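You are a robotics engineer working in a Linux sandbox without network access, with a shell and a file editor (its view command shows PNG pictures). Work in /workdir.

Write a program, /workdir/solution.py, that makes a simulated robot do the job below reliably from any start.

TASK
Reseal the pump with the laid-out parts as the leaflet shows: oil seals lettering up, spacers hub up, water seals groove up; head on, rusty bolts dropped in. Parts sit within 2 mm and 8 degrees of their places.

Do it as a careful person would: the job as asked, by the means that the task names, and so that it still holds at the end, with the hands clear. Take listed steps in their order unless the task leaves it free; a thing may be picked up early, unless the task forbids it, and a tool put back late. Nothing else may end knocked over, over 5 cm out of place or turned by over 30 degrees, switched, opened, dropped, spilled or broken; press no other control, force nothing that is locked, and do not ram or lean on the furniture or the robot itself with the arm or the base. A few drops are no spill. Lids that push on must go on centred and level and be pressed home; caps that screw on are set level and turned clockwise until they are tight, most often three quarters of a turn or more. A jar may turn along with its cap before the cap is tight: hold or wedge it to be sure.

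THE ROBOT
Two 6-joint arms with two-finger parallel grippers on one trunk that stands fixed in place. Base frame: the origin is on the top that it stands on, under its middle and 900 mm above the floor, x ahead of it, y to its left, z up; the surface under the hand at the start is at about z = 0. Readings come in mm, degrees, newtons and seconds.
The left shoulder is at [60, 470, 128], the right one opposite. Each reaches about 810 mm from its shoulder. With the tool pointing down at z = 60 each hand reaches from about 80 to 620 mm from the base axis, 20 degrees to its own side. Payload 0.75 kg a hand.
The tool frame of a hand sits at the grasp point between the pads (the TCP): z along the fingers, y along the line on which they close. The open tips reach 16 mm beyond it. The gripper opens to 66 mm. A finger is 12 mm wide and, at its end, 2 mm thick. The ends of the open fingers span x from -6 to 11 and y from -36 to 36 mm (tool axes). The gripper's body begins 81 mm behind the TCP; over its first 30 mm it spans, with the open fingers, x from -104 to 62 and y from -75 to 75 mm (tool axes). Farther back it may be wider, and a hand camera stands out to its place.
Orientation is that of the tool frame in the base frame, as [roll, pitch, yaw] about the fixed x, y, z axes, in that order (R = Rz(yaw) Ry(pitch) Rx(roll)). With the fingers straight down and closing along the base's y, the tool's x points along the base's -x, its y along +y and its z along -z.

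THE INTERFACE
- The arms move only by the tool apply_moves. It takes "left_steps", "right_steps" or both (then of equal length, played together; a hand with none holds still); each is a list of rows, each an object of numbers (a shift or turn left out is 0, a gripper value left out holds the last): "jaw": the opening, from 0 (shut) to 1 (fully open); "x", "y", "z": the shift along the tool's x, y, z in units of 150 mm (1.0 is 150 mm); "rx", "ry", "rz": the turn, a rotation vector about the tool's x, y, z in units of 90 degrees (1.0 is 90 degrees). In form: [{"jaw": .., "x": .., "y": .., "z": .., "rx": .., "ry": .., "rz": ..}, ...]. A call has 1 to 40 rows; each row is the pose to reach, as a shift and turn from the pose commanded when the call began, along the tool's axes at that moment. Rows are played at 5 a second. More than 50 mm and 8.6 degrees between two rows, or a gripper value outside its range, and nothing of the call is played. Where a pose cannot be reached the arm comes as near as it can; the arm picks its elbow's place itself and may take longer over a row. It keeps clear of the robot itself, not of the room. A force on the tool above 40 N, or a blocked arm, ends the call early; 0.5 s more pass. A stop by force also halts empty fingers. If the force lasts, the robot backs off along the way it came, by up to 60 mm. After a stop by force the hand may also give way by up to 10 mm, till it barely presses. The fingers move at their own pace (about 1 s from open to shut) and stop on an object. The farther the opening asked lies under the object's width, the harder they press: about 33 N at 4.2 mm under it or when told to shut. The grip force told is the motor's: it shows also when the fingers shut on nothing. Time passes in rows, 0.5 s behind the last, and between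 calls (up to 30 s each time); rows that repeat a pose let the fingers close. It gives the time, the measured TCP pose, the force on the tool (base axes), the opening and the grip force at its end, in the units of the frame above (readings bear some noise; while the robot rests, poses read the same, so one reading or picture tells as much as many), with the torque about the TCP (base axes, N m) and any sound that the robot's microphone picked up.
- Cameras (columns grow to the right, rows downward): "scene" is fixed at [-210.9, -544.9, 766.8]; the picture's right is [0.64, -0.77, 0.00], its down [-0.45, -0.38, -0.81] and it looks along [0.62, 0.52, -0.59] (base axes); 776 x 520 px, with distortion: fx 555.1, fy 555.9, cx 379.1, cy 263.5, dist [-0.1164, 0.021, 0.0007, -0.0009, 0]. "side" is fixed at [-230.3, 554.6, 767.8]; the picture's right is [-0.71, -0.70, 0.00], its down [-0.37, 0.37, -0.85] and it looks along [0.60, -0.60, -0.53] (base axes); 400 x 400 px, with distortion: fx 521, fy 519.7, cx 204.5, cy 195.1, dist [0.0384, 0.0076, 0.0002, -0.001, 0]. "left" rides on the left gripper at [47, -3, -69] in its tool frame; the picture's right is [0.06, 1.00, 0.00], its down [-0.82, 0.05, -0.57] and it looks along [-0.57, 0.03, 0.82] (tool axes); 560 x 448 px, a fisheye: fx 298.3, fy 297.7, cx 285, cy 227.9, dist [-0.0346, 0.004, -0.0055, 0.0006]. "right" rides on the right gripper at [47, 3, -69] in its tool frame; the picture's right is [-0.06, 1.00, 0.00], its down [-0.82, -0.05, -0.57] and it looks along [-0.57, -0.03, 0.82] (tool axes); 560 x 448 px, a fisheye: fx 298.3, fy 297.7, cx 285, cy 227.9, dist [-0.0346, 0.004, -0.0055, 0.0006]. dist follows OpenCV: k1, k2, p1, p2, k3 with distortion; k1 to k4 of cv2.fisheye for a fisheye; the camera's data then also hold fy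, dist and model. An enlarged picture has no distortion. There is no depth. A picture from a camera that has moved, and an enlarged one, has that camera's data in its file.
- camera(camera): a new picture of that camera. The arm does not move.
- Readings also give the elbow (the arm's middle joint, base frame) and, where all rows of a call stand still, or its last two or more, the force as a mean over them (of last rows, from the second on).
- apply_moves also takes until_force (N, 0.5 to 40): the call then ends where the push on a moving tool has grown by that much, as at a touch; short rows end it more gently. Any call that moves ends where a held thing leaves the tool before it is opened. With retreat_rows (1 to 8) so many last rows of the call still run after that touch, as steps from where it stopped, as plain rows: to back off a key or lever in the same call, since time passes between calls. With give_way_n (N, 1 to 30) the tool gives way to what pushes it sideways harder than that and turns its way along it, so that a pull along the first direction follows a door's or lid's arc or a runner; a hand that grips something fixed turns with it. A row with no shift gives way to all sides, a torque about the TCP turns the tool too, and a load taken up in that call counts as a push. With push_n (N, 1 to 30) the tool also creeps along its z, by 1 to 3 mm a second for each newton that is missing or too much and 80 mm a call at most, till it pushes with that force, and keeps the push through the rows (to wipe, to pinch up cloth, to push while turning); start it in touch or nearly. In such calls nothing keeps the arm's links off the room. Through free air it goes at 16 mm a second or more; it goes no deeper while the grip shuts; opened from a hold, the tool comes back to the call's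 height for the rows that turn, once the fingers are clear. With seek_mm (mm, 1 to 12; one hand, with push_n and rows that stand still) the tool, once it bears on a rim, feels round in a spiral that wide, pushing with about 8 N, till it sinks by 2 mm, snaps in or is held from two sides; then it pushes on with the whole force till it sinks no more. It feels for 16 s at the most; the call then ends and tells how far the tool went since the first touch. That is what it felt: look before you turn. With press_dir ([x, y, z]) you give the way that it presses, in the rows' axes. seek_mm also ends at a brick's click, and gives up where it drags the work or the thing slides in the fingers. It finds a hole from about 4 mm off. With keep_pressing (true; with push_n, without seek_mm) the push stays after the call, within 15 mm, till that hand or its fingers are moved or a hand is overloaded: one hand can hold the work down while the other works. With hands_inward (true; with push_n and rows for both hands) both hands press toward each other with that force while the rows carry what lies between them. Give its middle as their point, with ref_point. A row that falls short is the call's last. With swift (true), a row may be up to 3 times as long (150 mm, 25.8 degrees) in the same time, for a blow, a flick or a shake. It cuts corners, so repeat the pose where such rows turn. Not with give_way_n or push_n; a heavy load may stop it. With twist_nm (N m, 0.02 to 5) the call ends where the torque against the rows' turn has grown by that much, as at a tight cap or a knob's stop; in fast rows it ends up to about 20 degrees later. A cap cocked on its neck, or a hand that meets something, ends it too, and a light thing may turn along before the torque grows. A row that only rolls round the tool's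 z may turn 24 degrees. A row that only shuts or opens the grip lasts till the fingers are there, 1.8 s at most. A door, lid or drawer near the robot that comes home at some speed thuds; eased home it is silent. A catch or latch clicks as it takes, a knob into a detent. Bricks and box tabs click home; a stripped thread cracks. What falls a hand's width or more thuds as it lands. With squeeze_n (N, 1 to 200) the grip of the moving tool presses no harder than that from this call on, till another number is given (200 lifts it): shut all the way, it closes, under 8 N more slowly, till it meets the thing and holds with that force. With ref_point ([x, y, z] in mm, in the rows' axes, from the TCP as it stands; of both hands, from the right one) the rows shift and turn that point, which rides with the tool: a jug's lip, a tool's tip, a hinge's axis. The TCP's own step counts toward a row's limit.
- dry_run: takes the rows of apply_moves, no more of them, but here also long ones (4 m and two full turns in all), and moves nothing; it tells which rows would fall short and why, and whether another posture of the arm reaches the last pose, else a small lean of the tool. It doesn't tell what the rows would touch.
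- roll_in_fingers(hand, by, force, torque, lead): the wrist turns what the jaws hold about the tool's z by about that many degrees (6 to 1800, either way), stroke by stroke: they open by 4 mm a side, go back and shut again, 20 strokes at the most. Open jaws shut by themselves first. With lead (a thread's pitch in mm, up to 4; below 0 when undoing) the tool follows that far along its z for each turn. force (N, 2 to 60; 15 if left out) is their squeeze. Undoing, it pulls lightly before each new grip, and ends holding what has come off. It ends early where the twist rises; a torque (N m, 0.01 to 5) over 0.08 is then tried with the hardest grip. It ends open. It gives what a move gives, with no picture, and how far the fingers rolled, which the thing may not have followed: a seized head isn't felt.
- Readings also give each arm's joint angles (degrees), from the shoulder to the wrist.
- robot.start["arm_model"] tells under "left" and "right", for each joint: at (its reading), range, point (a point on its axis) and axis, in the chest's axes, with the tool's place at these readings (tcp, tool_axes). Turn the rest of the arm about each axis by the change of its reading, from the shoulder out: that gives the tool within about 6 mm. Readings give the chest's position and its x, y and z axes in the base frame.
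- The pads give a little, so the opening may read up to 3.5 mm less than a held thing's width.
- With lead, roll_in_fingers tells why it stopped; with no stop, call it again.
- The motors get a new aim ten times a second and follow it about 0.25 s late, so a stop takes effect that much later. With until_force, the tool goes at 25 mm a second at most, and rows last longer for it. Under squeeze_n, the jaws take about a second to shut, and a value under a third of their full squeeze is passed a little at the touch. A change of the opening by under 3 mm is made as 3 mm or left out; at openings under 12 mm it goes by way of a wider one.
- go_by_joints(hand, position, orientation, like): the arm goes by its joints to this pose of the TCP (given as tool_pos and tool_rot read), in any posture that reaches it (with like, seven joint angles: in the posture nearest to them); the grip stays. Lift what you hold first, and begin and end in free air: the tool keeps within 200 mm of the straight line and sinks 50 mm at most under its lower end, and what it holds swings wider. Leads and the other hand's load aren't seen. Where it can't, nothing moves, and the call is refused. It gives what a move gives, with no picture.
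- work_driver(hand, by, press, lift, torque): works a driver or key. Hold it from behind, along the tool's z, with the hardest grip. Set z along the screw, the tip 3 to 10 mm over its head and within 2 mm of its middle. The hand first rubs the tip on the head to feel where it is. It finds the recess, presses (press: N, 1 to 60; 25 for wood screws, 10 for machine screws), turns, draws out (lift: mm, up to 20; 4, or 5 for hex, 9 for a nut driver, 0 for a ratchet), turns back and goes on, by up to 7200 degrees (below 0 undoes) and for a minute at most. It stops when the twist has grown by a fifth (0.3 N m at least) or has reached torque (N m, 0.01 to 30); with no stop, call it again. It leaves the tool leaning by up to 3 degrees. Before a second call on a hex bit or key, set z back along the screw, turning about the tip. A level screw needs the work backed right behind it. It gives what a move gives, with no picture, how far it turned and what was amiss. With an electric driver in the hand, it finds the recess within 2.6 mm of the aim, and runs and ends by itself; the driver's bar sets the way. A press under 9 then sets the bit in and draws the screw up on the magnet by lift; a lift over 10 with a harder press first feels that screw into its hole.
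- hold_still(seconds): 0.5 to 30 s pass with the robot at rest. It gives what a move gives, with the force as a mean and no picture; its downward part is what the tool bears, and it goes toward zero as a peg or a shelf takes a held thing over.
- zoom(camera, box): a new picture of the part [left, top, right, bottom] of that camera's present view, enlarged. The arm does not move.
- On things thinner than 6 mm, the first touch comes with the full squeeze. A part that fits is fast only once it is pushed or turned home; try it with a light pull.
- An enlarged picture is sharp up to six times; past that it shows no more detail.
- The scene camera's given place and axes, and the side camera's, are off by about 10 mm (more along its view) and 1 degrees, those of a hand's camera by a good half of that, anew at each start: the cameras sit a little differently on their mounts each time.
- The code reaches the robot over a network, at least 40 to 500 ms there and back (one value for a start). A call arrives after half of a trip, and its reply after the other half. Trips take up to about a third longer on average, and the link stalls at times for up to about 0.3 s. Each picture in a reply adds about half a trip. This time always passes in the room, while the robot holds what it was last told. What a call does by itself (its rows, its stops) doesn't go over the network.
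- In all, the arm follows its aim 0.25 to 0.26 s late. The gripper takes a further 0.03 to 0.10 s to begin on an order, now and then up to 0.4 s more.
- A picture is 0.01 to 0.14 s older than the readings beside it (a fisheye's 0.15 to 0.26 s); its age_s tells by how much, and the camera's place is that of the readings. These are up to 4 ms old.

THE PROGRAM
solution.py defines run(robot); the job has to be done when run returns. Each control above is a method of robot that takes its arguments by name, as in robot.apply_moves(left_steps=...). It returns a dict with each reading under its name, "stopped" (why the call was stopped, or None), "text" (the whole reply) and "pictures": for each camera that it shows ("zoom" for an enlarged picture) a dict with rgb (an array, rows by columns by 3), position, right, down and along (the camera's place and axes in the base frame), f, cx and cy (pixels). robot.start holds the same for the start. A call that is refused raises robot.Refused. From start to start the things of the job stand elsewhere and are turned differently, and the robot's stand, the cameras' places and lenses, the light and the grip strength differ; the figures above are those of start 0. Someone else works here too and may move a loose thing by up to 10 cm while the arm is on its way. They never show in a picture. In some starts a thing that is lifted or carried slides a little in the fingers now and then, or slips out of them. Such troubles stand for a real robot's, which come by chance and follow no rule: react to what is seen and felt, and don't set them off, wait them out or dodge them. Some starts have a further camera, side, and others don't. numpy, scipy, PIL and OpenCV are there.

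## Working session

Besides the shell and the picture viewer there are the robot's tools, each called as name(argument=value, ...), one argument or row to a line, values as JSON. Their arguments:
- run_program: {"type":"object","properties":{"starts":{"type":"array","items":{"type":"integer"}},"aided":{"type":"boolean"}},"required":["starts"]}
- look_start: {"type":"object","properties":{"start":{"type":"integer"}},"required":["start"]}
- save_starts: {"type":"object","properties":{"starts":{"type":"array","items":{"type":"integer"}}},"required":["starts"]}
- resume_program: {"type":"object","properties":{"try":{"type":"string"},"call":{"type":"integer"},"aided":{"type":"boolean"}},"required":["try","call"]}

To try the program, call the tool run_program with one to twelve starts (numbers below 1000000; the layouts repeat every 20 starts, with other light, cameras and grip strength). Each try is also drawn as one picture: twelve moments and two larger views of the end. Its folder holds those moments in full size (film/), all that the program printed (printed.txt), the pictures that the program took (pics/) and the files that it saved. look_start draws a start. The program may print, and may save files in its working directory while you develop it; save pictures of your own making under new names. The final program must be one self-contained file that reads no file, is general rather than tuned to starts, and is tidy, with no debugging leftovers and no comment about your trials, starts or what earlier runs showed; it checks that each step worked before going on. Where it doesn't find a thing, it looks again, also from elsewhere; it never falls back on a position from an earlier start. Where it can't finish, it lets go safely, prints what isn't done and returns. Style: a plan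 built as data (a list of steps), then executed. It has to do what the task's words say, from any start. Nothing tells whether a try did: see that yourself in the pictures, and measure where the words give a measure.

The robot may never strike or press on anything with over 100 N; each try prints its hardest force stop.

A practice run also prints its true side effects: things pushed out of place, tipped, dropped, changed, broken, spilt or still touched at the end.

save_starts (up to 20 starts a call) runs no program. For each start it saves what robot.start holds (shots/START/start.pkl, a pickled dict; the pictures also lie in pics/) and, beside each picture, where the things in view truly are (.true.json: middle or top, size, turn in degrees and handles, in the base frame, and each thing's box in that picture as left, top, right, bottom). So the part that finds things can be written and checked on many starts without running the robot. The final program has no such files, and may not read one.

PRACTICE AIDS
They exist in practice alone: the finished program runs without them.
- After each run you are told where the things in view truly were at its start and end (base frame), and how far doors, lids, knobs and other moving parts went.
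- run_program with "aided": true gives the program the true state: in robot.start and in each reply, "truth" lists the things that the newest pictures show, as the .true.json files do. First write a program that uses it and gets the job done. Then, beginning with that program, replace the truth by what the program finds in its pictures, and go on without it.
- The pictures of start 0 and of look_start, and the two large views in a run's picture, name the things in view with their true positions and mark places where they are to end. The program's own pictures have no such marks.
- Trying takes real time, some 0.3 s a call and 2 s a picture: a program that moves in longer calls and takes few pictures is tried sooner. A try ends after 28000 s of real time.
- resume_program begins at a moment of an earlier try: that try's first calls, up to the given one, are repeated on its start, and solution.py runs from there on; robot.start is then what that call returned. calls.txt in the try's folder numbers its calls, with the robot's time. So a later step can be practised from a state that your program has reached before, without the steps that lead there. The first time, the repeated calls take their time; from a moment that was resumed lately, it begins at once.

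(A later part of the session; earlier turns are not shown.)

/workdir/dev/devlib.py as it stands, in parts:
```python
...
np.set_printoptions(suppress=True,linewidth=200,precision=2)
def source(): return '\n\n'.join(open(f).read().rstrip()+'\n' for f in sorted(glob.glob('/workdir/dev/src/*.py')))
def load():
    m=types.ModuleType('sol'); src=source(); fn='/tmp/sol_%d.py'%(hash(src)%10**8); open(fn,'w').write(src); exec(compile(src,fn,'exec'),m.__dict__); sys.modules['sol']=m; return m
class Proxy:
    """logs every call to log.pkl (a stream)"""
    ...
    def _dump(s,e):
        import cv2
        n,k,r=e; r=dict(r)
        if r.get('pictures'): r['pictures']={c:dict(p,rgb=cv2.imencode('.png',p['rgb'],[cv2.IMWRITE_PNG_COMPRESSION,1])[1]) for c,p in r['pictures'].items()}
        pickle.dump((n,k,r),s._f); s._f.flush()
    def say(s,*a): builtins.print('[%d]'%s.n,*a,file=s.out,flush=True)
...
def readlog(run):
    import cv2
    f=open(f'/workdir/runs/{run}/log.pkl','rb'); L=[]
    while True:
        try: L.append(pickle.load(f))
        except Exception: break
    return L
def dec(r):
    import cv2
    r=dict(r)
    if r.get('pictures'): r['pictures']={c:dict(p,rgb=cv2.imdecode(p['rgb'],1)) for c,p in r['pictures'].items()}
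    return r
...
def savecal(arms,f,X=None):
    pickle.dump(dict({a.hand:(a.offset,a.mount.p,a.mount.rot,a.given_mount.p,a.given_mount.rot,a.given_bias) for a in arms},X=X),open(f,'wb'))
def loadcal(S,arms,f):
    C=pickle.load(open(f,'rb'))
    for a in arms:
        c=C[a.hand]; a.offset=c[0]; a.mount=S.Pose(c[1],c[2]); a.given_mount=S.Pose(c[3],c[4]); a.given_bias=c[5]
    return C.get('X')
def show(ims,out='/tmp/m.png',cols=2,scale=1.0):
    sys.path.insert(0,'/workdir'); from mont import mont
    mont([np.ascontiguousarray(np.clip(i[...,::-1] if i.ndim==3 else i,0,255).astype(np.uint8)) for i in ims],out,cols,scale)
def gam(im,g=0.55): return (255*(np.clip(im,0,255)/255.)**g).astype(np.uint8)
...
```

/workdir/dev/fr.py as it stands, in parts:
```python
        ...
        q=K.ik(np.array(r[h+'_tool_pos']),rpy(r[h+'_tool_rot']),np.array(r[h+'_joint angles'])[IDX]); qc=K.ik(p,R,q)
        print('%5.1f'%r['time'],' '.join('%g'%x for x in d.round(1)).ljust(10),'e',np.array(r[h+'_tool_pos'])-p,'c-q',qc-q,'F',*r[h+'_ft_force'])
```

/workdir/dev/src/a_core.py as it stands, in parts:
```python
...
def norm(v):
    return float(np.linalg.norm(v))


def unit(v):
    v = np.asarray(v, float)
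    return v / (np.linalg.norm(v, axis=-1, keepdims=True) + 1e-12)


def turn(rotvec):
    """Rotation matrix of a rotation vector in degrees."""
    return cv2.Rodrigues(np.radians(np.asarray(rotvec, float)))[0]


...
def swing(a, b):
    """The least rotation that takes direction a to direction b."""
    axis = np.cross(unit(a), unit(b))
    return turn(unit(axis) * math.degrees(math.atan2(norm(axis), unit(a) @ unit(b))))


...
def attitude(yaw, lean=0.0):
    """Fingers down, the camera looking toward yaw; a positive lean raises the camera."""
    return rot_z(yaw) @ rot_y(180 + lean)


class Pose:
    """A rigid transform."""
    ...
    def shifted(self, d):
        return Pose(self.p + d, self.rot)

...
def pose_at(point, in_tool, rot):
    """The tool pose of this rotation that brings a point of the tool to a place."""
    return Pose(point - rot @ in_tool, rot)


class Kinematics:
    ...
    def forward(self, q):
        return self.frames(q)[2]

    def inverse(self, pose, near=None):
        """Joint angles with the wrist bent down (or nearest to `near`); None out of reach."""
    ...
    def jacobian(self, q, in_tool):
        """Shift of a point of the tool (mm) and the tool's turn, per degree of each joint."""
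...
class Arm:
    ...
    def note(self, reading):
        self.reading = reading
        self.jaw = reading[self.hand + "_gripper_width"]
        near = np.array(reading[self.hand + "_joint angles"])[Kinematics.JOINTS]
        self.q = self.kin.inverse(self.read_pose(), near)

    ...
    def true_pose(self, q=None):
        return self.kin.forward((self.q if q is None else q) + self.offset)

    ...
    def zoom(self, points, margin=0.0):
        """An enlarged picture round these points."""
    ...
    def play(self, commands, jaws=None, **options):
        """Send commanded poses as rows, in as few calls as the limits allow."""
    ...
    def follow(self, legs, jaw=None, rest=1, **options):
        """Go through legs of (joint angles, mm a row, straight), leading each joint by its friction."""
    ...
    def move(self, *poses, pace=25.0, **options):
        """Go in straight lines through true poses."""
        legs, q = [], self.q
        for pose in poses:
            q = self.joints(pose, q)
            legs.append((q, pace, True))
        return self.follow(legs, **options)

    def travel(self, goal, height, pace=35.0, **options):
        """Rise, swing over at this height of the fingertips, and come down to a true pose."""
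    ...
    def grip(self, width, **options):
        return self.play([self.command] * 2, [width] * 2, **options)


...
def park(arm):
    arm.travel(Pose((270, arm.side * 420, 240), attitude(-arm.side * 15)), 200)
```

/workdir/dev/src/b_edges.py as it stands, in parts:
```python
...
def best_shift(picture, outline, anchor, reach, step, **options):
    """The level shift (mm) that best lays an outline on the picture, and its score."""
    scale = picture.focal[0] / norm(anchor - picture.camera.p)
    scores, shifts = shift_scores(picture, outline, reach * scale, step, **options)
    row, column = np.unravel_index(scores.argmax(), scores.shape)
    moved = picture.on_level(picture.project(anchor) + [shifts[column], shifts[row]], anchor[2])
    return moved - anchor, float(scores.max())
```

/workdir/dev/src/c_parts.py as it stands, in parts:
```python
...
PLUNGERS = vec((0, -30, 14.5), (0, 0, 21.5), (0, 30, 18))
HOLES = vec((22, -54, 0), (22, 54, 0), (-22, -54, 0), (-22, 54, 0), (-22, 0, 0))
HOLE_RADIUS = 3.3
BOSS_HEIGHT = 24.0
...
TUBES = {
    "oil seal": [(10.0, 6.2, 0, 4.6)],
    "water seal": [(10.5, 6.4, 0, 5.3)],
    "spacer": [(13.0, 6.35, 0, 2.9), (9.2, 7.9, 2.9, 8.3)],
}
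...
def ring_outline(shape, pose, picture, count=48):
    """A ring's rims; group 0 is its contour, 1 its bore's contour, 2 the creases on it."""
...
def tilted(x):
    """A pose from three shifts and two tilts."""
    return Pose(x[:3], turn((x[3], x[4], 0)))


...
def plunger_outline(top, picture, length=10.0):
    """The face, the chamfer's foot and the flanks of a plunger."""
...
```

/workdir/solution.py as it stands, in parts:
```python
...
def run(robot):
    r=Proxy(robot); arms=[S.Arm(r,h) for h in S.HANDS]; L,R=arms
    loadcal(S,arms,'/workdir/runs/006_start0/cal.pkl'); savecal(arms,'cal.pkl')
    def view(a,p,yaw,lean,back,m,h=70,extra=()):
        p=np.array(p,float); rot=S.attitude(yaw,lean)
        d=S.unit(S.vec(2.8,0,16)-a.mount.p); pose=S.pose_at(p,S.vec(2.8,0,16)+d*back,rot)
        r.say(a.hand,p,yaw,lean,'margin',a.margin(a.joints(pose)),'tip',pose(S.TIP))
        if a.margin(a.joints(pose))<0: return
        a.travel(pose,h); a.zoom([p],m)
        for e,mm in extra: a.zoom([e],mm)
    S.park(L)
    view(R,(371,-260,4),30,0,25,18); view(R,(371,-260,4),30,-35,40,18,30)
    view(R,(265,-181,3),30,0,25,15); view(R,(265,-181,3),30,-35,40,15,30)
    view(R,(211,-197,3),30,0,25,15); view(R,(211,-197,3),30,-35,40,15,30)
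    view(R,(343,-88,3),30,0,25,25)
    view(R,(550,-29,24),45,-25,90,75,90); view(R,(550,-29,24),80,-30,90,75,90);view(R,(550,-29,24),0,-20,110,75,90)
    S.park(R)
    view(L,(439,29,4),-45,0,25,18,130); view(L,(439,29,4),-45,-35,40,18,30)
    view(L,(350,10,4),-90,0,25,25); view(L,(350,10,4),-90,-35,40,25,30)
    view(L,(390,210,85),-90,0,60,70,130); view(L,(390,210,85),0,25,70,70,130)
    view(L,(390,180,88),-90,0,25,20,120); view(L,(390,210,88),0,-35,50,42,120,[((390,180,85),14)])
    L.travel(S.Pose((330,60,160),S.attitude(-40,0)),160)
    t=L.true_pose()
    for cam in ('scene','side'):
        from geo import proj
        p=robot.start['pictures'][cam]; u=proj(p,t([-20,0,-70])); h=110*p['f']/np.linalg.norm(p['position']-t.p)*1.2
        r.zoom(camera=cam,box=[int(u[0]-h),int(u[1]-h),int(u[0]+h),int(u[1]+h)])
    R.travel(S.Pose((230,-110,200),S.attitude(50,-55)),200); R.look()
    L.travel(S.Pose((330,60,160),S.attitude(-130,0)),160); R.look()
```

View /tmp/m.png

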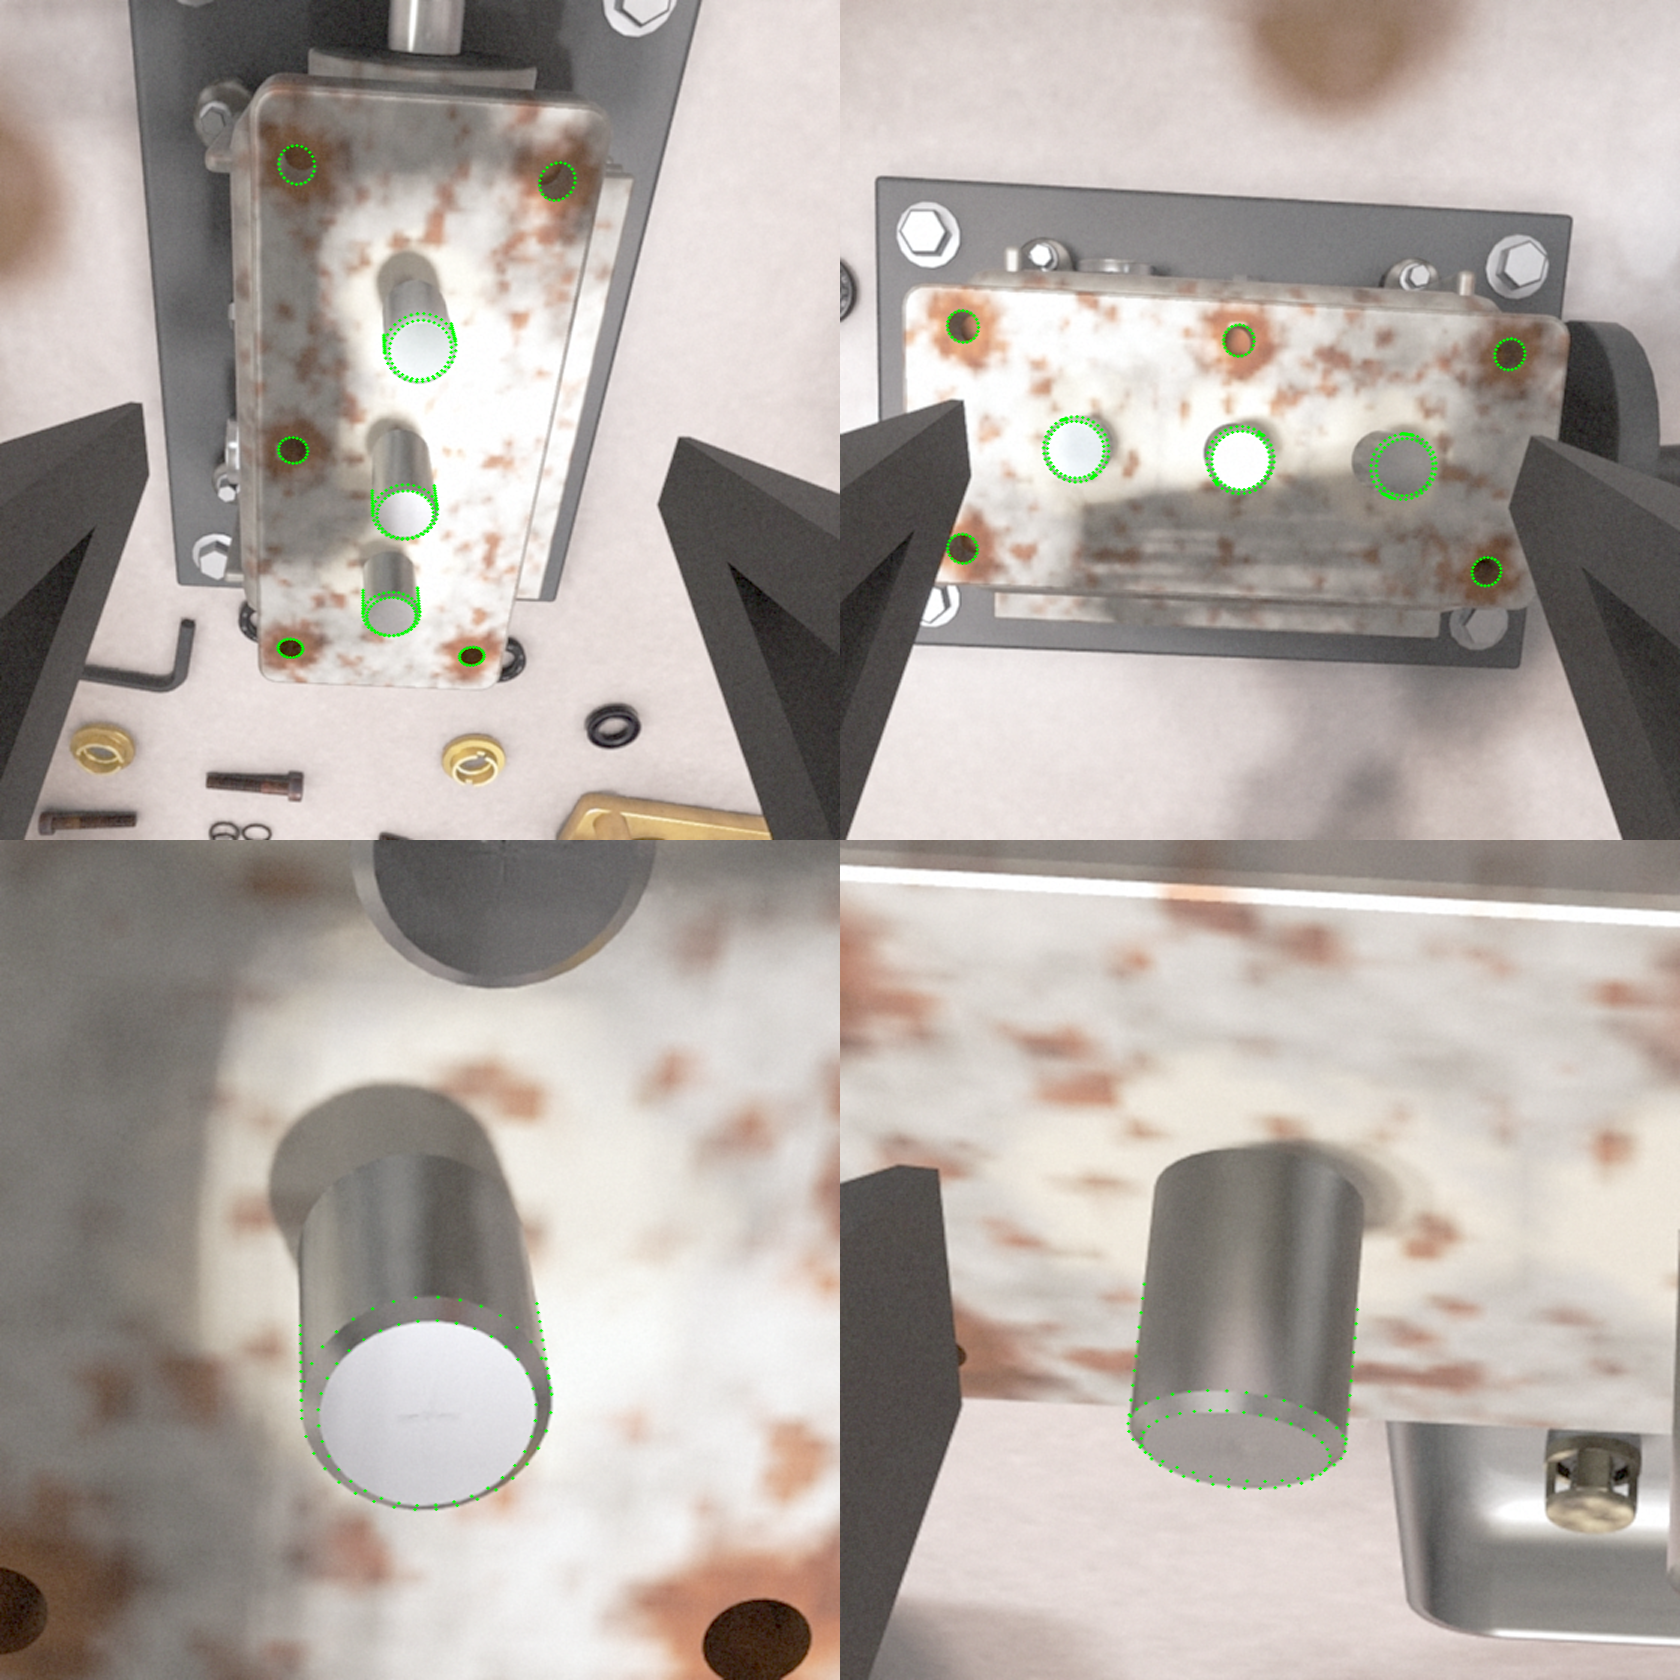

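```bash
cd /workdir; sed -i 's/^HOLE_RADIUS = 3.3/HOLE_RADIUS = 3.0/' dev/src/c_parts.py
cat > dev/exp1.py <<'E'
import sys; sys.path.insert(0,'/workdir/dev')
from devlib import *
S=load()
from sol import vec,UP,Pose,attitude,pose_at,unit,norm
PAD=vec(2.8,0,16)
def see_ring(r,a,shape,guess,reach=6):
    p=a.zoom([guess+2*UP],15+reach)
    d,sc=S.best_shift(p,S.ring_outline(shape,Pose(guess,np.eye(3)),p),guess,reach,3,yellow=shape=='spacer')
    f=S.Fit([p],lambda x,p:S.ring_outline(shape,S.tilted(x),p),np.r_[guess+d,0,0],[2,2,1,2,2],yellow=float(shape=='spacer'))
    r.say('ring',f.x,round(sc,2),round(f.share,2),f.deviation); return f.x[:3]
def in_hand(r,a,shape,h):
    p=a.zoom([a.true_pose()(h.p)],17)
    T=p.tool
    m=lambda x,p:S.ring_outline(shape,T@Pose(x[:3],h.rot@S.turn((x[3],x[4],0))),p)
    f=S.Fit([p],m,np.r_[h.p,0,0],[1.5,1,1,3,3],reaches=(20,14,8,5,3),yellow=float(shape=='spacer'))
    r.say('in hand',f.x,round(f.share,2),f.deviation,'jaw',a.jaw); return Pose(f.x[:3],h.rot@S.turn((f.x[3],f.x[4],0))),p
def nudge(r,a,pt,target,n=3,tol=0.25):
    for i in range(n):
        e=target-a.true_pose()(pt); r.say('  err',e,'lead',a.kin.inverse(a.command,a.q)-a.q)
        if norm(e[:2])<tol: break
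        J=a.kin.jacobian(a.q+a.offset,pt)
        dq=np.zeros(6); dq[3:5]=np.linalg.solve(J[:2,3:5],e[:2])
        a.follow([(a.q+dq,25,False)])
    e=target-a.true_pose()(pt); r.say('  err',e)
def pick(r,a,shape,guess,squeeze,yaw=-90):
    rot=attitude(yaw,0); d=unit(PAD-a.mount.p)
    a.travel(pose_at(guess,PAD+d*22,rot),125,jaw=36)
    c=see_ring(r,a,shape,guess)
    w=2*S.TUBES[shape][0][0]
    a.move(pose_at(c+9*UP,PAD,rot),jaw=w+9); r.say('above',a.true_pose()(PAD)-c)
    a.move(pose_at(c+0.5*UP,PAD,rot),pace=6); r.say('down',a.true_pose()(PAD)-c,a.reading[a.hand+'_ft_force'])
    a.zoom([c],20)
    a.grip(0,squeeze_n=squeeze); r.say('gripped',a.true_pose()(PAD)-c,a.jaw,a.reading[a.hand+'_gripper_force'])
    h=a.true_pose().inv()@Pose(c,np.eye(3)); h.p[1]=0
    a.move(a.true_pose().shifted(25*UP))
    return in_hand(r,a,shape,h)[0]
def put(r,a,shape,h,top,seat,off=(0,0,0)):
    rot=S.swing((attitude(-90,0)@h.rot)[:,2],UP)@attitude(-90,0)
    a.travel(pose_at(top+22*UP,h.p,rot),135)
    p=a.zoom([top],14)
    g=S.Fit([p],lambda x,p:S.plunger_outline(x,p),top,[1,1,0.3],reaches=(20,12,6,4,3),least=0.03); r.say('plunger',g.x,g.share,g.deviation); top=g.x+off
    a.move(pose_at(top+3*UP,h.p,rot),pace=8)
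    nudge(r,a,h.p,top+3*UP)
    a.zoom([top],20)
    for z in (top[2]-3,seat+0.0):
        a.move(pose_at(vec(top[0],top[1],z),h.p,rot),pace=4); r.say('at',z,a.true_pose()(h.p)-vec(top[0],top[1],z),a.reading[a.hand+'_ft_force'],'lead',a.kin.inverse(a.command,a.q)-a.q)
        a.zoom([top],20)
    a.grip(a.jaw+8)
    a.move(a.true_pose().shifted(30*UP)); a.zoom([top],22)
def run(robot):
    r=Proxy(robot); arms=[S.Arm(r,h) for h in S.HANDS]; L,R=arms
    loadcal(S,arms,'/workdir/runs/006_start0/cal.pkl'); savecal(arms,'cal.pkl')
    S.park(R)
    pump=vec(390,207.8,81.2)
    for shape,guess,sq,k,seat in (('oil seal',(355,97,0),200,0,0),('oil seal',(441,83,0),8,1,0),('spacer',(439,28,0),200,0,4.6),('water seal',(491,50,0),200,0,13)):
        r.say('=====',shape)
        h=pick(r,L,shape,vec(*guess),sq)
        put(r,L,shape,h,pump+S.PLUNGERS[k],pump[2]+seat)
    L.travel(pose_at(pump+10*UP,PAD+unit(PAD-L.mount.p)*50,attitude(0,-35)),140,jaw=66); L.zoom([pump+10*UP],45)
E
cp dev/exp1.py solution.py
```

```text
(no output)
```

run_program(
  starts=[0],
)

```text
start 0: the program ran to its end; ended at 120 s after 91 calls; force stops 0; side effects: none; picture: runs/008_start0/film.png
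truly, at the start (base frame, mm): oil seal middle [211.0, -197.0, 2.0], turned 63.0 degrees; oil seal middle [441.0, 84.0, 2.0], turned 178.0 degrees; oil seal middle [355.0, 98.0, 2.0], turned 126.0 degrees; clean brass spacer middle [289.0, 27.0, 4.0], turned -12.0 degrees; clean brass spacer middle [439.0, 29.0, 4.0], turned 81.0 degrees; scuffed brass spacer middle [371.0, -260.0, 4.0], turned -100.0 degrees; water seal middle [343.0, -88.0, 4.0], turned -48.0 degrees; water seal middle [491.0, 51.0, 3.0], turned 167.0 degrees; water seal middle [265.0, -181.0, 3.0], turned -9.0 degrees; brass pump head middle [550.0, -29.0, 24.0], turned -9.0 degrees; rusty bolt middle [423.0, -32.0, 4.0], turned -19.0 degrees; rusty bolt middle [350.0, 10.0, 4.0], turned 0.0 degrees; rusty bolt middle [278.0, -18.0, 4.0], turned -179.0 degrees; rusty bolt middle [223.0, 19.0, 4.0], turned -124.0 degrees; rusty bolt middle [215.0, -69.0, 4.0], turned -72.0 degrees; right pump plunger middle [390.0, 180.0, 84.0], slid to -3.5 (shut -4.0, open 4.0)
truly, at the end (base frame, mm): oil seal middle [211.0, -197.0, 2.0], turned 63.0 degrees; oil seal middle [390.0, 208.0, 97.0], turned 173.0 degrees; oil seal middle [390.0, 180.0, 84.0], turned 128.0 degrees; clean brass spacer middle [289.0, 27.0, 4.0], turned -12.0 degrees; clean brass spacer middle [417.0, 75.0, 4.0], turned 77.0 degrees; scuffed brass spacer middle [371.0, -260.0, 4.0], turned -100.0 degrees; water seal middle [343.0, -88.0, 4.0], turned -48.0 degrees; water seal middle [304.0, 179.0, 3.0], turned -158.0 degrees; water seal middle [265.0, -181.0, 3.0], turned -9.0 degrees; brass pump head middle [550.0, -29.0, 24.0], turned -9.0 degrees; rusty bolt middle [423.0, -32.0, 4.0], turned -19.0 degrees; rusty bolt middle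 [350.0, 10.0, 4.0], turned 0.0 degrees; rusty bolt middle [278.0, -18.0, 4.0], turned -179.0 degrees; rusty bolt middle [223.0, 19.0, 4.0], turned -124.0 degrees; rusty bolt middle [215.0, -69.0, 4.0], turned -72.0 degrees; middle pump plunger middle [390.0, 210.0, 84.0], slid to -3.8 (shut -4.0, open 4.0)
truly, parts that move: right pump plunger slides from -4 (shut) to 4 (open) mm: -3.5 at the start, -4.2 to -3.5 on the way, -4.2 at the end; middle pump plunger slides from -4 (shut) to 4 (open) mm: 3.5 at the start, -4.2 to 3.5 on the way, -3.8 at the end
```

```bash
cd /workdir; cat runs/008_start0/out.txt; cat > dev/pics.py <<'E'
import sys; sys.path.insert(0,'/workdir/dev')
from devlib import *
import cv2
run=sys.argv[1]; L=readlog(run); sel=sys.argv[2] if len(sys.argv)>2 else '0-9999'
cols=int(sys.argv[3]) if len(sys.argv)>3 else 5; sc=float(sys.argv[4]) if len(sys.argv)>4 else 0.6
ns=[]
for s in sel.split(','):
    a=s.split('-'); ns+=range(int(a[0]),min(int(a[-1])+1,len(L)))
ims=[]
for n in ns:
    if L[n][2].get('pictures') and n:
        im=gam(list(dec(L[n][2])['pictures'].values())[0]['rgb']).copy()
        im=cv2.copyMakeBorder(im,0,max(0,560-im.shape[0]),0,max(0,560-im.shape[1]),0)[:560,:560].copy()
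        cv2.putText(im,str(n),(8,34),0,1.2,(0,80,255),3); ims.append(im)
show(ims,'/tmp/m.png',cols,sc)
E
python dev/pics.py 008_start0 0-999 6 0.55
```

```text
[1] ===== oil seal
[3] ring [355.23  94.92  -0.46   1.26   0.07] 0.84 0.62 [0.08 0.3  0.48 0.68 0.79]
[4] above [ 0.48 -0.29  9.14]
[5] down [-0.4   0.42  0.68] [2.7, -2.5, 5.2]
[7] gripped [-0.6   0.73  0.19] 18.9 32.9
[9] in hand [ 1.41  0.64 17.32  0.43  0.48] 0.54 [0.22 0.05 0.34 0.65 0.65] jaw 18.9
[11] plunger [390.27 177.31  95.74] 0.6183399003952885 [0.04 0.14 0.27]
[12]   err [ 0.42 -1.89 -0.63] lead [ 0.54  0.75  0.1  -0.43 -0.25  0.4 ]
[13]   err [1.1  0.63 0.86] lead [ 0.45  0.53  0.13 -0.07 -0.52  0.39]
[14]   err [1.12 0.73 1.64] lead [ 0.47  0.43  0.13 -0.46 -0.48  0.42]
[15]   err [1.22 0.73 1.74]
[17] at 92.7375944644843 [-0.74 -1.28  1.67] [4.7, -4.6, 12.4] lead [ 0.25  0.8   0.22 -0.52  0.06  0.34]
[19] at 81.2 [ 0.08 -1.45 10.5 ] [-0.9, -0.2, 20.1] lead [ 0.24  1.66  0.66 -0.39 -0.53  0.12]
[23] ===== oil seal
[25] ring [440.75  81.21  -0.79   1.21  -0.38] 0.76 0.48 [0.11 0.31 0.52 0.69 0.91]
[26] above [-3.04 -0.13  8.54]
[27] down [ 0.18  0.25 -0.34] [3.7, -4.6, 7.6]
[29] gripped [-1.94 -0.49 -0.38] 19.6 8.6
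[31] in hand [ 2.33  0.7  16.56  1.05 -0.53] 0.55 [0.18 0.06 0.3  0.53 0.63] jaw 19.4
[33] plunger [390.2  207.19 102.74] 0.7261215674236489 [0.04 0.13 0.26]
[34]   err [-1.2  -0.92 -0.03] lead [ 0.55  0.35  0.58 -0.32 -0.35  0.46]
[35]   err [0.99 0.38 0.68] lead [0.43 0.34 0.44 0.05 0.04 0.44]
[36]   err [0.85 0.15 2.85] lead [ 0.49  0.09  0.39 -0.35 -0.45  0.49]
[37]   err [0.95 0.34 2.85]
[39] at 99.74321274992353 [ 0.06 -1.35  0.  ] [3.3, -2.7, 6.1] lead [ 0.32  0.38  0.53 -0.55 -0.15  0.41]
[41] at 81.2 [ 0.06 -2.46  7.15] [1.6, -1.3, 14.4] lead [ 0.12  1.33  0.56 -0.39 -0.2   0.07]
[45] ===== spacer
[47] ring [439.36  25.14  -1.56  -0.94   0.42] 0.79 0.69 [0.04 0.14 0.24 0.33 0.35]
[48] above [ 1.23 -0.6   9.9 ]
[49] down [ 0.89 -0.81  1.59] [8.8, -10.0, 0.1]
[51] gripped [ 0.88 -0.93  1.7 ] 24.5 33.5
[53] in hand [ 3.84  0.64 17.08 -0.79  0.26] 0.64 [0.09 0.03 0.15 0.26 0.28] jaw 24.5
[54] STOPPED stopped in row 8 (left hand): the held thing left the tool; the commanded pose is now the measured one
[55] plunger [390.29 177.36  95.72] 0.6110442483050812 [0.04 0.1  0.28]
[56]   err [-0.36 -1.42  0.74] lead [-0.04 -0.78  0.27 -0.1  -0.21  0.04]
[57]   err [-1.4  0.1  0.9] lead [ 0.02 -0.78  0.24  0.17 -0.07  0.13]
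[58]   err [-1.09  0.1   0.8 ] lead [-0.   -0.74  0.2   0.3   0.28  0.  ]
[59]   err [-0.86 -0.08  0.79]
[61] at 92.71511684602268 [1.25 0.19 3.9 ] [2.1, -0.3, 10.7] lead [ 0.24  0.82  0.64  0.18 -0.37 -0.06]
[63] at 85.8 [ 1.19 -0.68  8.28] [-1.1, 1.3, 19.1] lead [-0.16  1.06  1.13  0.   -0.98 -0.04]
[67] ===== water seal
[69] ring [491.44  48.83   0.09  -1.01   0.05] 0.69 0.44 [0.08 0.34 0.57 0.61 0.66]
[70] above [-5.43  3.63  5.88]
[71] down [-3.99  3.23 -0.91] [-5.0, 4.0, 1.8]
[73] gripped [-4.21  1.33 -1.37] 12.1 33.2
[75] in hand [ 1.42 -0.01 14.51 -0.38  2.75] 0.22 [0.31 0.1  0.48 0.82 0.91] jaw 12.1
[77] plunger [389.79 177.91  95.68] 0.4959347343819152 [0.06 0.15 0.27]
[78]   err [-0.04 -0.96 -1.35] lead [ 0.29  0.61  0.45  0.12 -0.46 -0.13]
[79]   err [ 0.09 -1.07 -0.85] lead [ 0.28  0.53  0.48  0.27 -0.64 -0.02]
[80]   err [ 0.3  -1.11 -0.24] lead [ 0.23  0.48  0.43  0.35 -0.59 -0.1 ]
[81]   err [0.38 0.04 1.55]
[83] at 92.68217036497899 [-0.29 -0.38  2.68] [2.6, -4.3, 13.5] lead [-0.31  0.96  0.18  0.13  0.05 -0.1 ]
[85] at 94.2 [-0.25 -0.37  1.16] [-10.3, 8.3, -0.6] lead [-0.31  0.69 -0.61  0.13  0.33  0.03]
```

View /tmp/m.png

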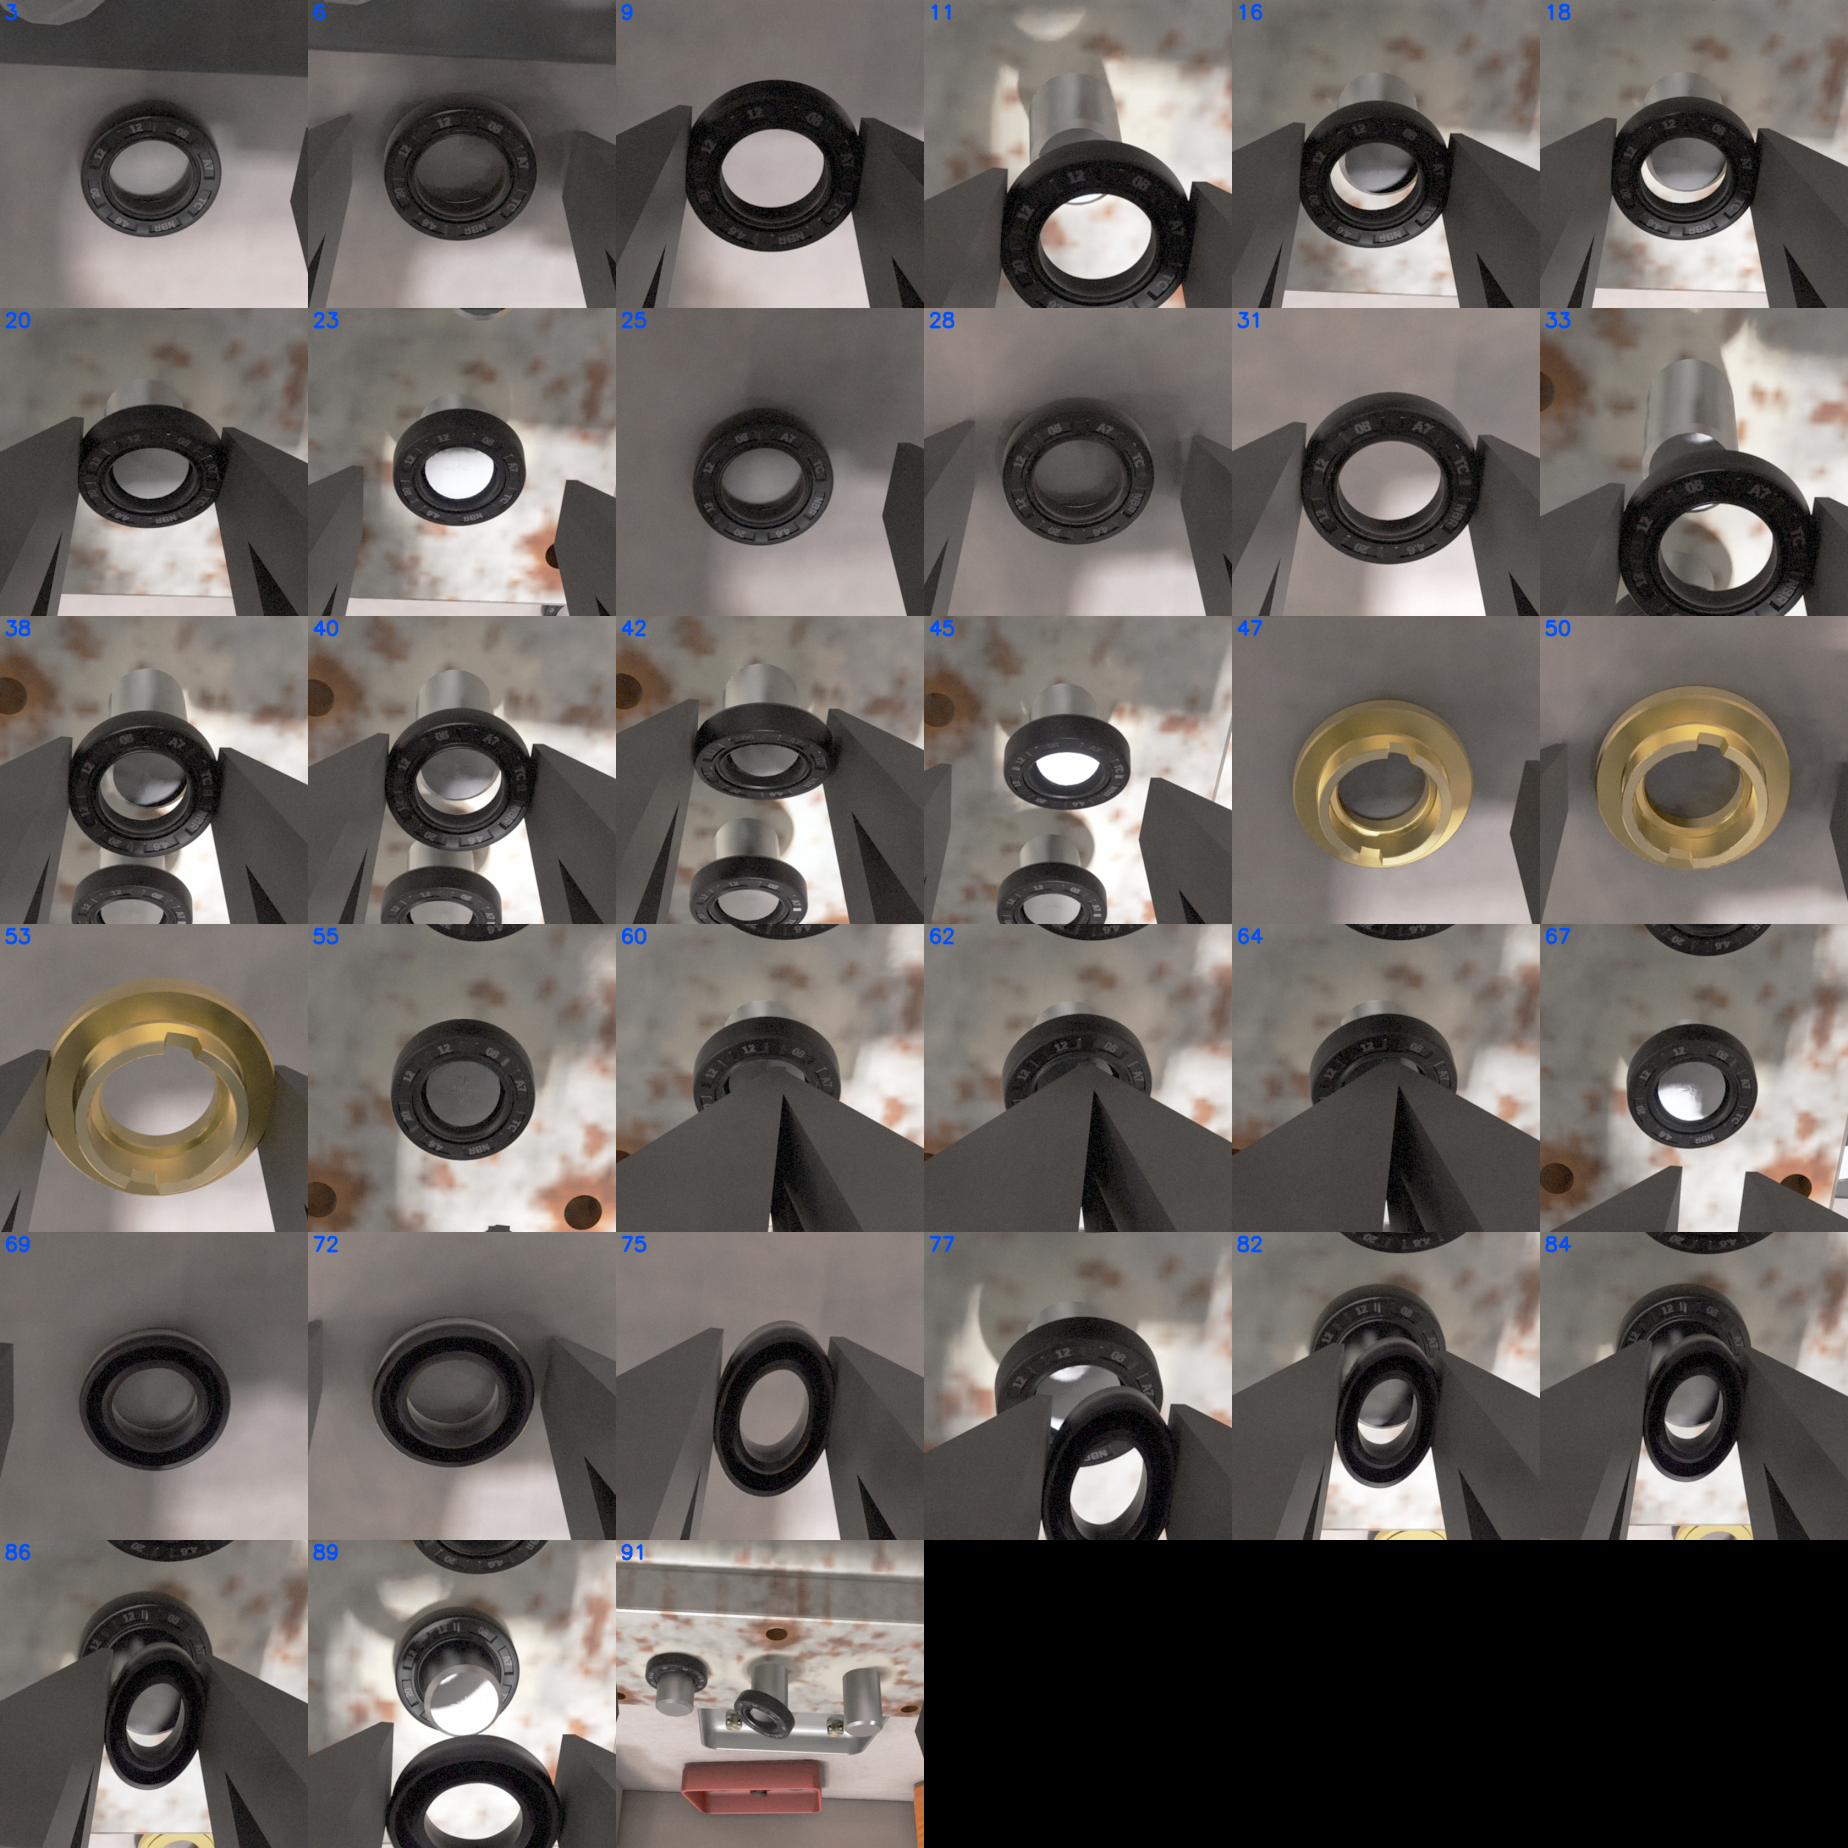

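```bash
cd /workdir; cat > solution.py <<'E'
import sys; sys.path.insert(0,'/workdir/dev')
from devlib import *
S=load()
from sol import vec,UP,Pose,attitude,pose_at,unit,norm
from scipy.spatial.transform import Rotation
def run(robot):
    r=Proxy(robot); arms=[S.Arm(r,h) for h in S.HANDS]; a,R=arms
    def lead(): return a.kin.inverse(a.command,a.q)-a.q
    g=Pose((390,210,170),attitude(-90,0))
    a.note(r.go_by_joints(hand='left',position=g.p.tolist(),orientation=Rotation.from_matrix(g.rot).as_euler('xyz',degrees=True).tolist(),like=a.reading['left_joint angles']))
    r.say(a.reading['text']); a.command=g; r.say('lead',lead())
    r.say(r.dry_run(left_steps=[dict(x=-4.0)])['text'])
    q0=a.kin.inverse(g)
    def to(dq,n=1,rest=1):
        qa=a.kin.inverse(a.command,a.q)
        a.play([a.kin.forward(qa+(q0+dq-qa)*k/n) for k in range(1,n+1)]+[a.kin.forward(q0+dq)]*rest); r.say('cmd',dq,'lead',lead(),'q',a.q-q0)
    one=np.ones(6)
    for s in (2,0,-2,0): to(s*one,3)
    for t in (1,3): a.note(r.hold_still(seconds=t)); r.say('hold',t,lead())
    F=vec(.25,.7,.5,.06,.2,.1)
    for s in (0.4,0.8,1.2,1.6,2.0,1.6,1.2,0.8,0.4,0,-0.4,-0.8,-1.2,-1.6,-2): to(s*F)
    for j in (3,4):
        for s in (0.1,0.2,0.3,0.4,0.5,0.6,0.7,0.5,0.3,0.2,0.1,0): to(-2*F+s*np.eye(6)[j])
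    for rep in range(2):
        amp=[2,-1.7,1.4,-1.2,1.0,-0.8,0.6,-0.4,0.2,0]
        a.play([a.kin.forward(q0+s*F) for s in amp for _ in range(rep+1)]); r.say('dither',lead())
        to(2*one,3)
E
```

```text
(no output)
```

run_program(
  starts=[0,1],
)

```text
start 0: the program ran to its end; ended at 73 s after 51 calls; force stops 0; side effects: none; picture: runs/009_start0/film.png
truly, at the start (base frame, mm): oil seal middle [211.0, -197.0, 2.0], turned 63.0 degrees; oil seal middle [441.0, 84.0, 2.0], turned 178.0 degrees; oil seal middle [355.0, 98.0, 2.0], turned 126.0 degrees; clean brass spacer middle [289.0, 27.0, 4.0], turned -12.0 degrees; clean brass spacer middle [439.0, 29.0, 4.0], turned 81.0 degrees; scuffed brass spacer middle [371.0, -260.0, 4.0], turned -100.0 degrees; water seal middle [343.0, -88.0, 4.0], turned -48.0 degrees; water seal middle [491.0, 51.0, 3.0], turned 167.0 degrees; water seal middle [265.0, -181.0, 3.0], turned -9.0 degrees; brass pump head middle [550.0, -29.0, 24.0], turned -9.0 degrees; rusty bolt middle [423.0, -32.0, 4.0], turned -19.0 degrees; rusty bolt middle [350.0, 10.0, 4.0], turned 0.0 degrees; rusty bolt middle [278.0, -18.0, 4.0], turned -179.0 degrees; rusty bolt middle [223.0, 19.0, 4.0], turned -124.0 degrees; rusty bolt middle [215.0, -69.0, 4.0], turned -72.0 degrees; right pump plunger middle [390.0, 180.0, 84.0], slid to -3.5 (shut -4.0, open 4.0)
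truly, at the end (base frame, mm): oil seal middle [211.0, -197.0, 2.0], turned 63.0 degrees; oil seal middle [441.0, 84.0, 2.0], turned 178.0 degrees; oil seal middle [355.0, 98.0, 2.0], turned 126.0 degrees; clean brass spacer middle [289.0, 27.0, 4.0], turned -12.0 degrees; clean brass spacer middle [439.0, 29.0, 4.0], turned 81.0 degrees; scuffed brass spacer middle [371.0, -260.0, 4.0], turned -100.0 degrees; water seal middle [343.0, -88.0, 4.0], turned -48.0 degrees; water seal middle [491.0, 51.0, 3.0], turned 167.0 degrees; water seal middle [265.0, -181.0, 3.0], turned -9.0 degrees; brass pump head middle [550.0, -29.0, 24.0], turned -9.0 degrees; rusty bolt middle [423.0, -32.0, 4.0], turned -19.0 degrees; rusty bolt middle [350.0, 10.0, 4.0], turned 0.0 degrees; rusty bolt middle [278.0, -18.0, 4.0], turned -179.0 degrees; rusty bolt middle [223.0, 19.0, 4.0], turned -124.0 degrees; rusty bolt middle [215.0, -69.0, 4.0], turned -72.0 degrees; middle pump plunger middle [390.0, 210.0, 91.0], slid to 3.5 (shut -4.0, open 4.0)
truly, parts that move: right pump plunger slides from -4 (shut) to 4 (open) mm: -3.5 at the start, -3.5 to -3.5 on the way, -3.5 at the end; middle pump plunger slides from -4 (shut) to 4 (open) mm: 3.5 at the start, 3.5 to 3.5 on the way, 3.5 at the end

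start 1: the program ran to its end; ended at 65 s after 51 calls; force stops 0; side effects: none; picture: runs/009_start1/film.png
truly, at the start (base frame, mm): oil seal middle [324.0, -214.0, 2.0], turned -2.0 degrees; oil seal middle [276.0, -209.0, 2.0], turned 106.0 degrees; oil seal middle [318.0, -80.0, 4.0], turned 34.0 degrees; clean brass spacer middle [543.0, -61.0, 4.0], turned -45.0 degrees; clean brass spacer middle [452.0, 40.0, 4.0], turned 134.0 degrees; scuffed brass spacer middle [463.0, -279.0, 4.0], turned 82.0 degrees; water seal middle [217.0, 67.0, 3.0], turned -147.0 degrees; water seal middle [390.0, -218.0, 3.0], turned 125.0 degrees; water seal middle [365.0, 61.0, 3.0], turned -22.0 degrees; brass pump head middle [561.0, 75.0, 24.0], turned 42.0 degrees; rusty bolt middle [475.0, -30.0, 4.0], turned 13.0 degrees; rusty bolt middle [322.0, 21.0, 4.0], turned -4.0 degrees; rusty bolt middle [285.0, -20.0, 4.0], turned -172.0 degrees; rusty bolt middle [227.0, 15.0, 4.0], turned -86.0 degrees; rusty bolt middle [319.0, -133.0, 4.0], turned -80.0 degrees; right pump plunger middle [390.0, 180.0, 84.0], slid to -3.5 (shut -4.0, open 4.0)
truly, at the end (base frame, mm): oil seal middle [324.0, -214.0, 2.0], turned -2.0 degrees; oil seal middle [276.0, -209.0, 2.0], turned 106.0 degrees; oil seal middle [318.0, -80.0, 4.0], turned 34.0 degrees; clean brass spacer middle [543.0, -61.0, 4.0], turned -45.0 degrees; clean brass spacer middle [452.0, 40.0, 4.0], turned 134.0 degrees; scuffed brass spacer middle [463.0, -279.0, 4.0], turned 82.0 degrees; water seal middle [217.0, 67.0, 3.0], turned -147.0 degrees; water seal middle [390.0, -218.0, 3.0], turned 125.0 degrees; water seal middle [365.0, 61.0, 3.0], turned -22.0 degrees; brass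 pump head middle [561.0, 75.0, 24.0], turned 42.0 degrees; rusty bolt middle [475.0, -30.0, 4.0], turned 13.0 degrees; rusty bolt middle [322.0, 21.0, 4.0], turned -4.0 degrees; rusty bolt middle [285.0, -20.0, 4.0], turned -172.0 degrees; rusty bolt middle [227.0, 15.0, 4.0], turned -86.0 degrees; rusty bolt middle [319.0, -133.0, 4.0], turned -80.0 degrees; middle pump plunger middle [390.0, 210.0, 91.0], slid to 3.5 (shut -4.0, open 4.0)
truly, parts that move: right pump plunger slides from -4 (shut) to 4 (open) mm: -3.5 at the start, -3.5 to -3.5 on the way, -3.5 at the end; middle pump plunger slides from -4 (shut) to 4 (open) mm: 3.5 at the start, 3.5 to 3.5 on the way, 3.5 at the end
```

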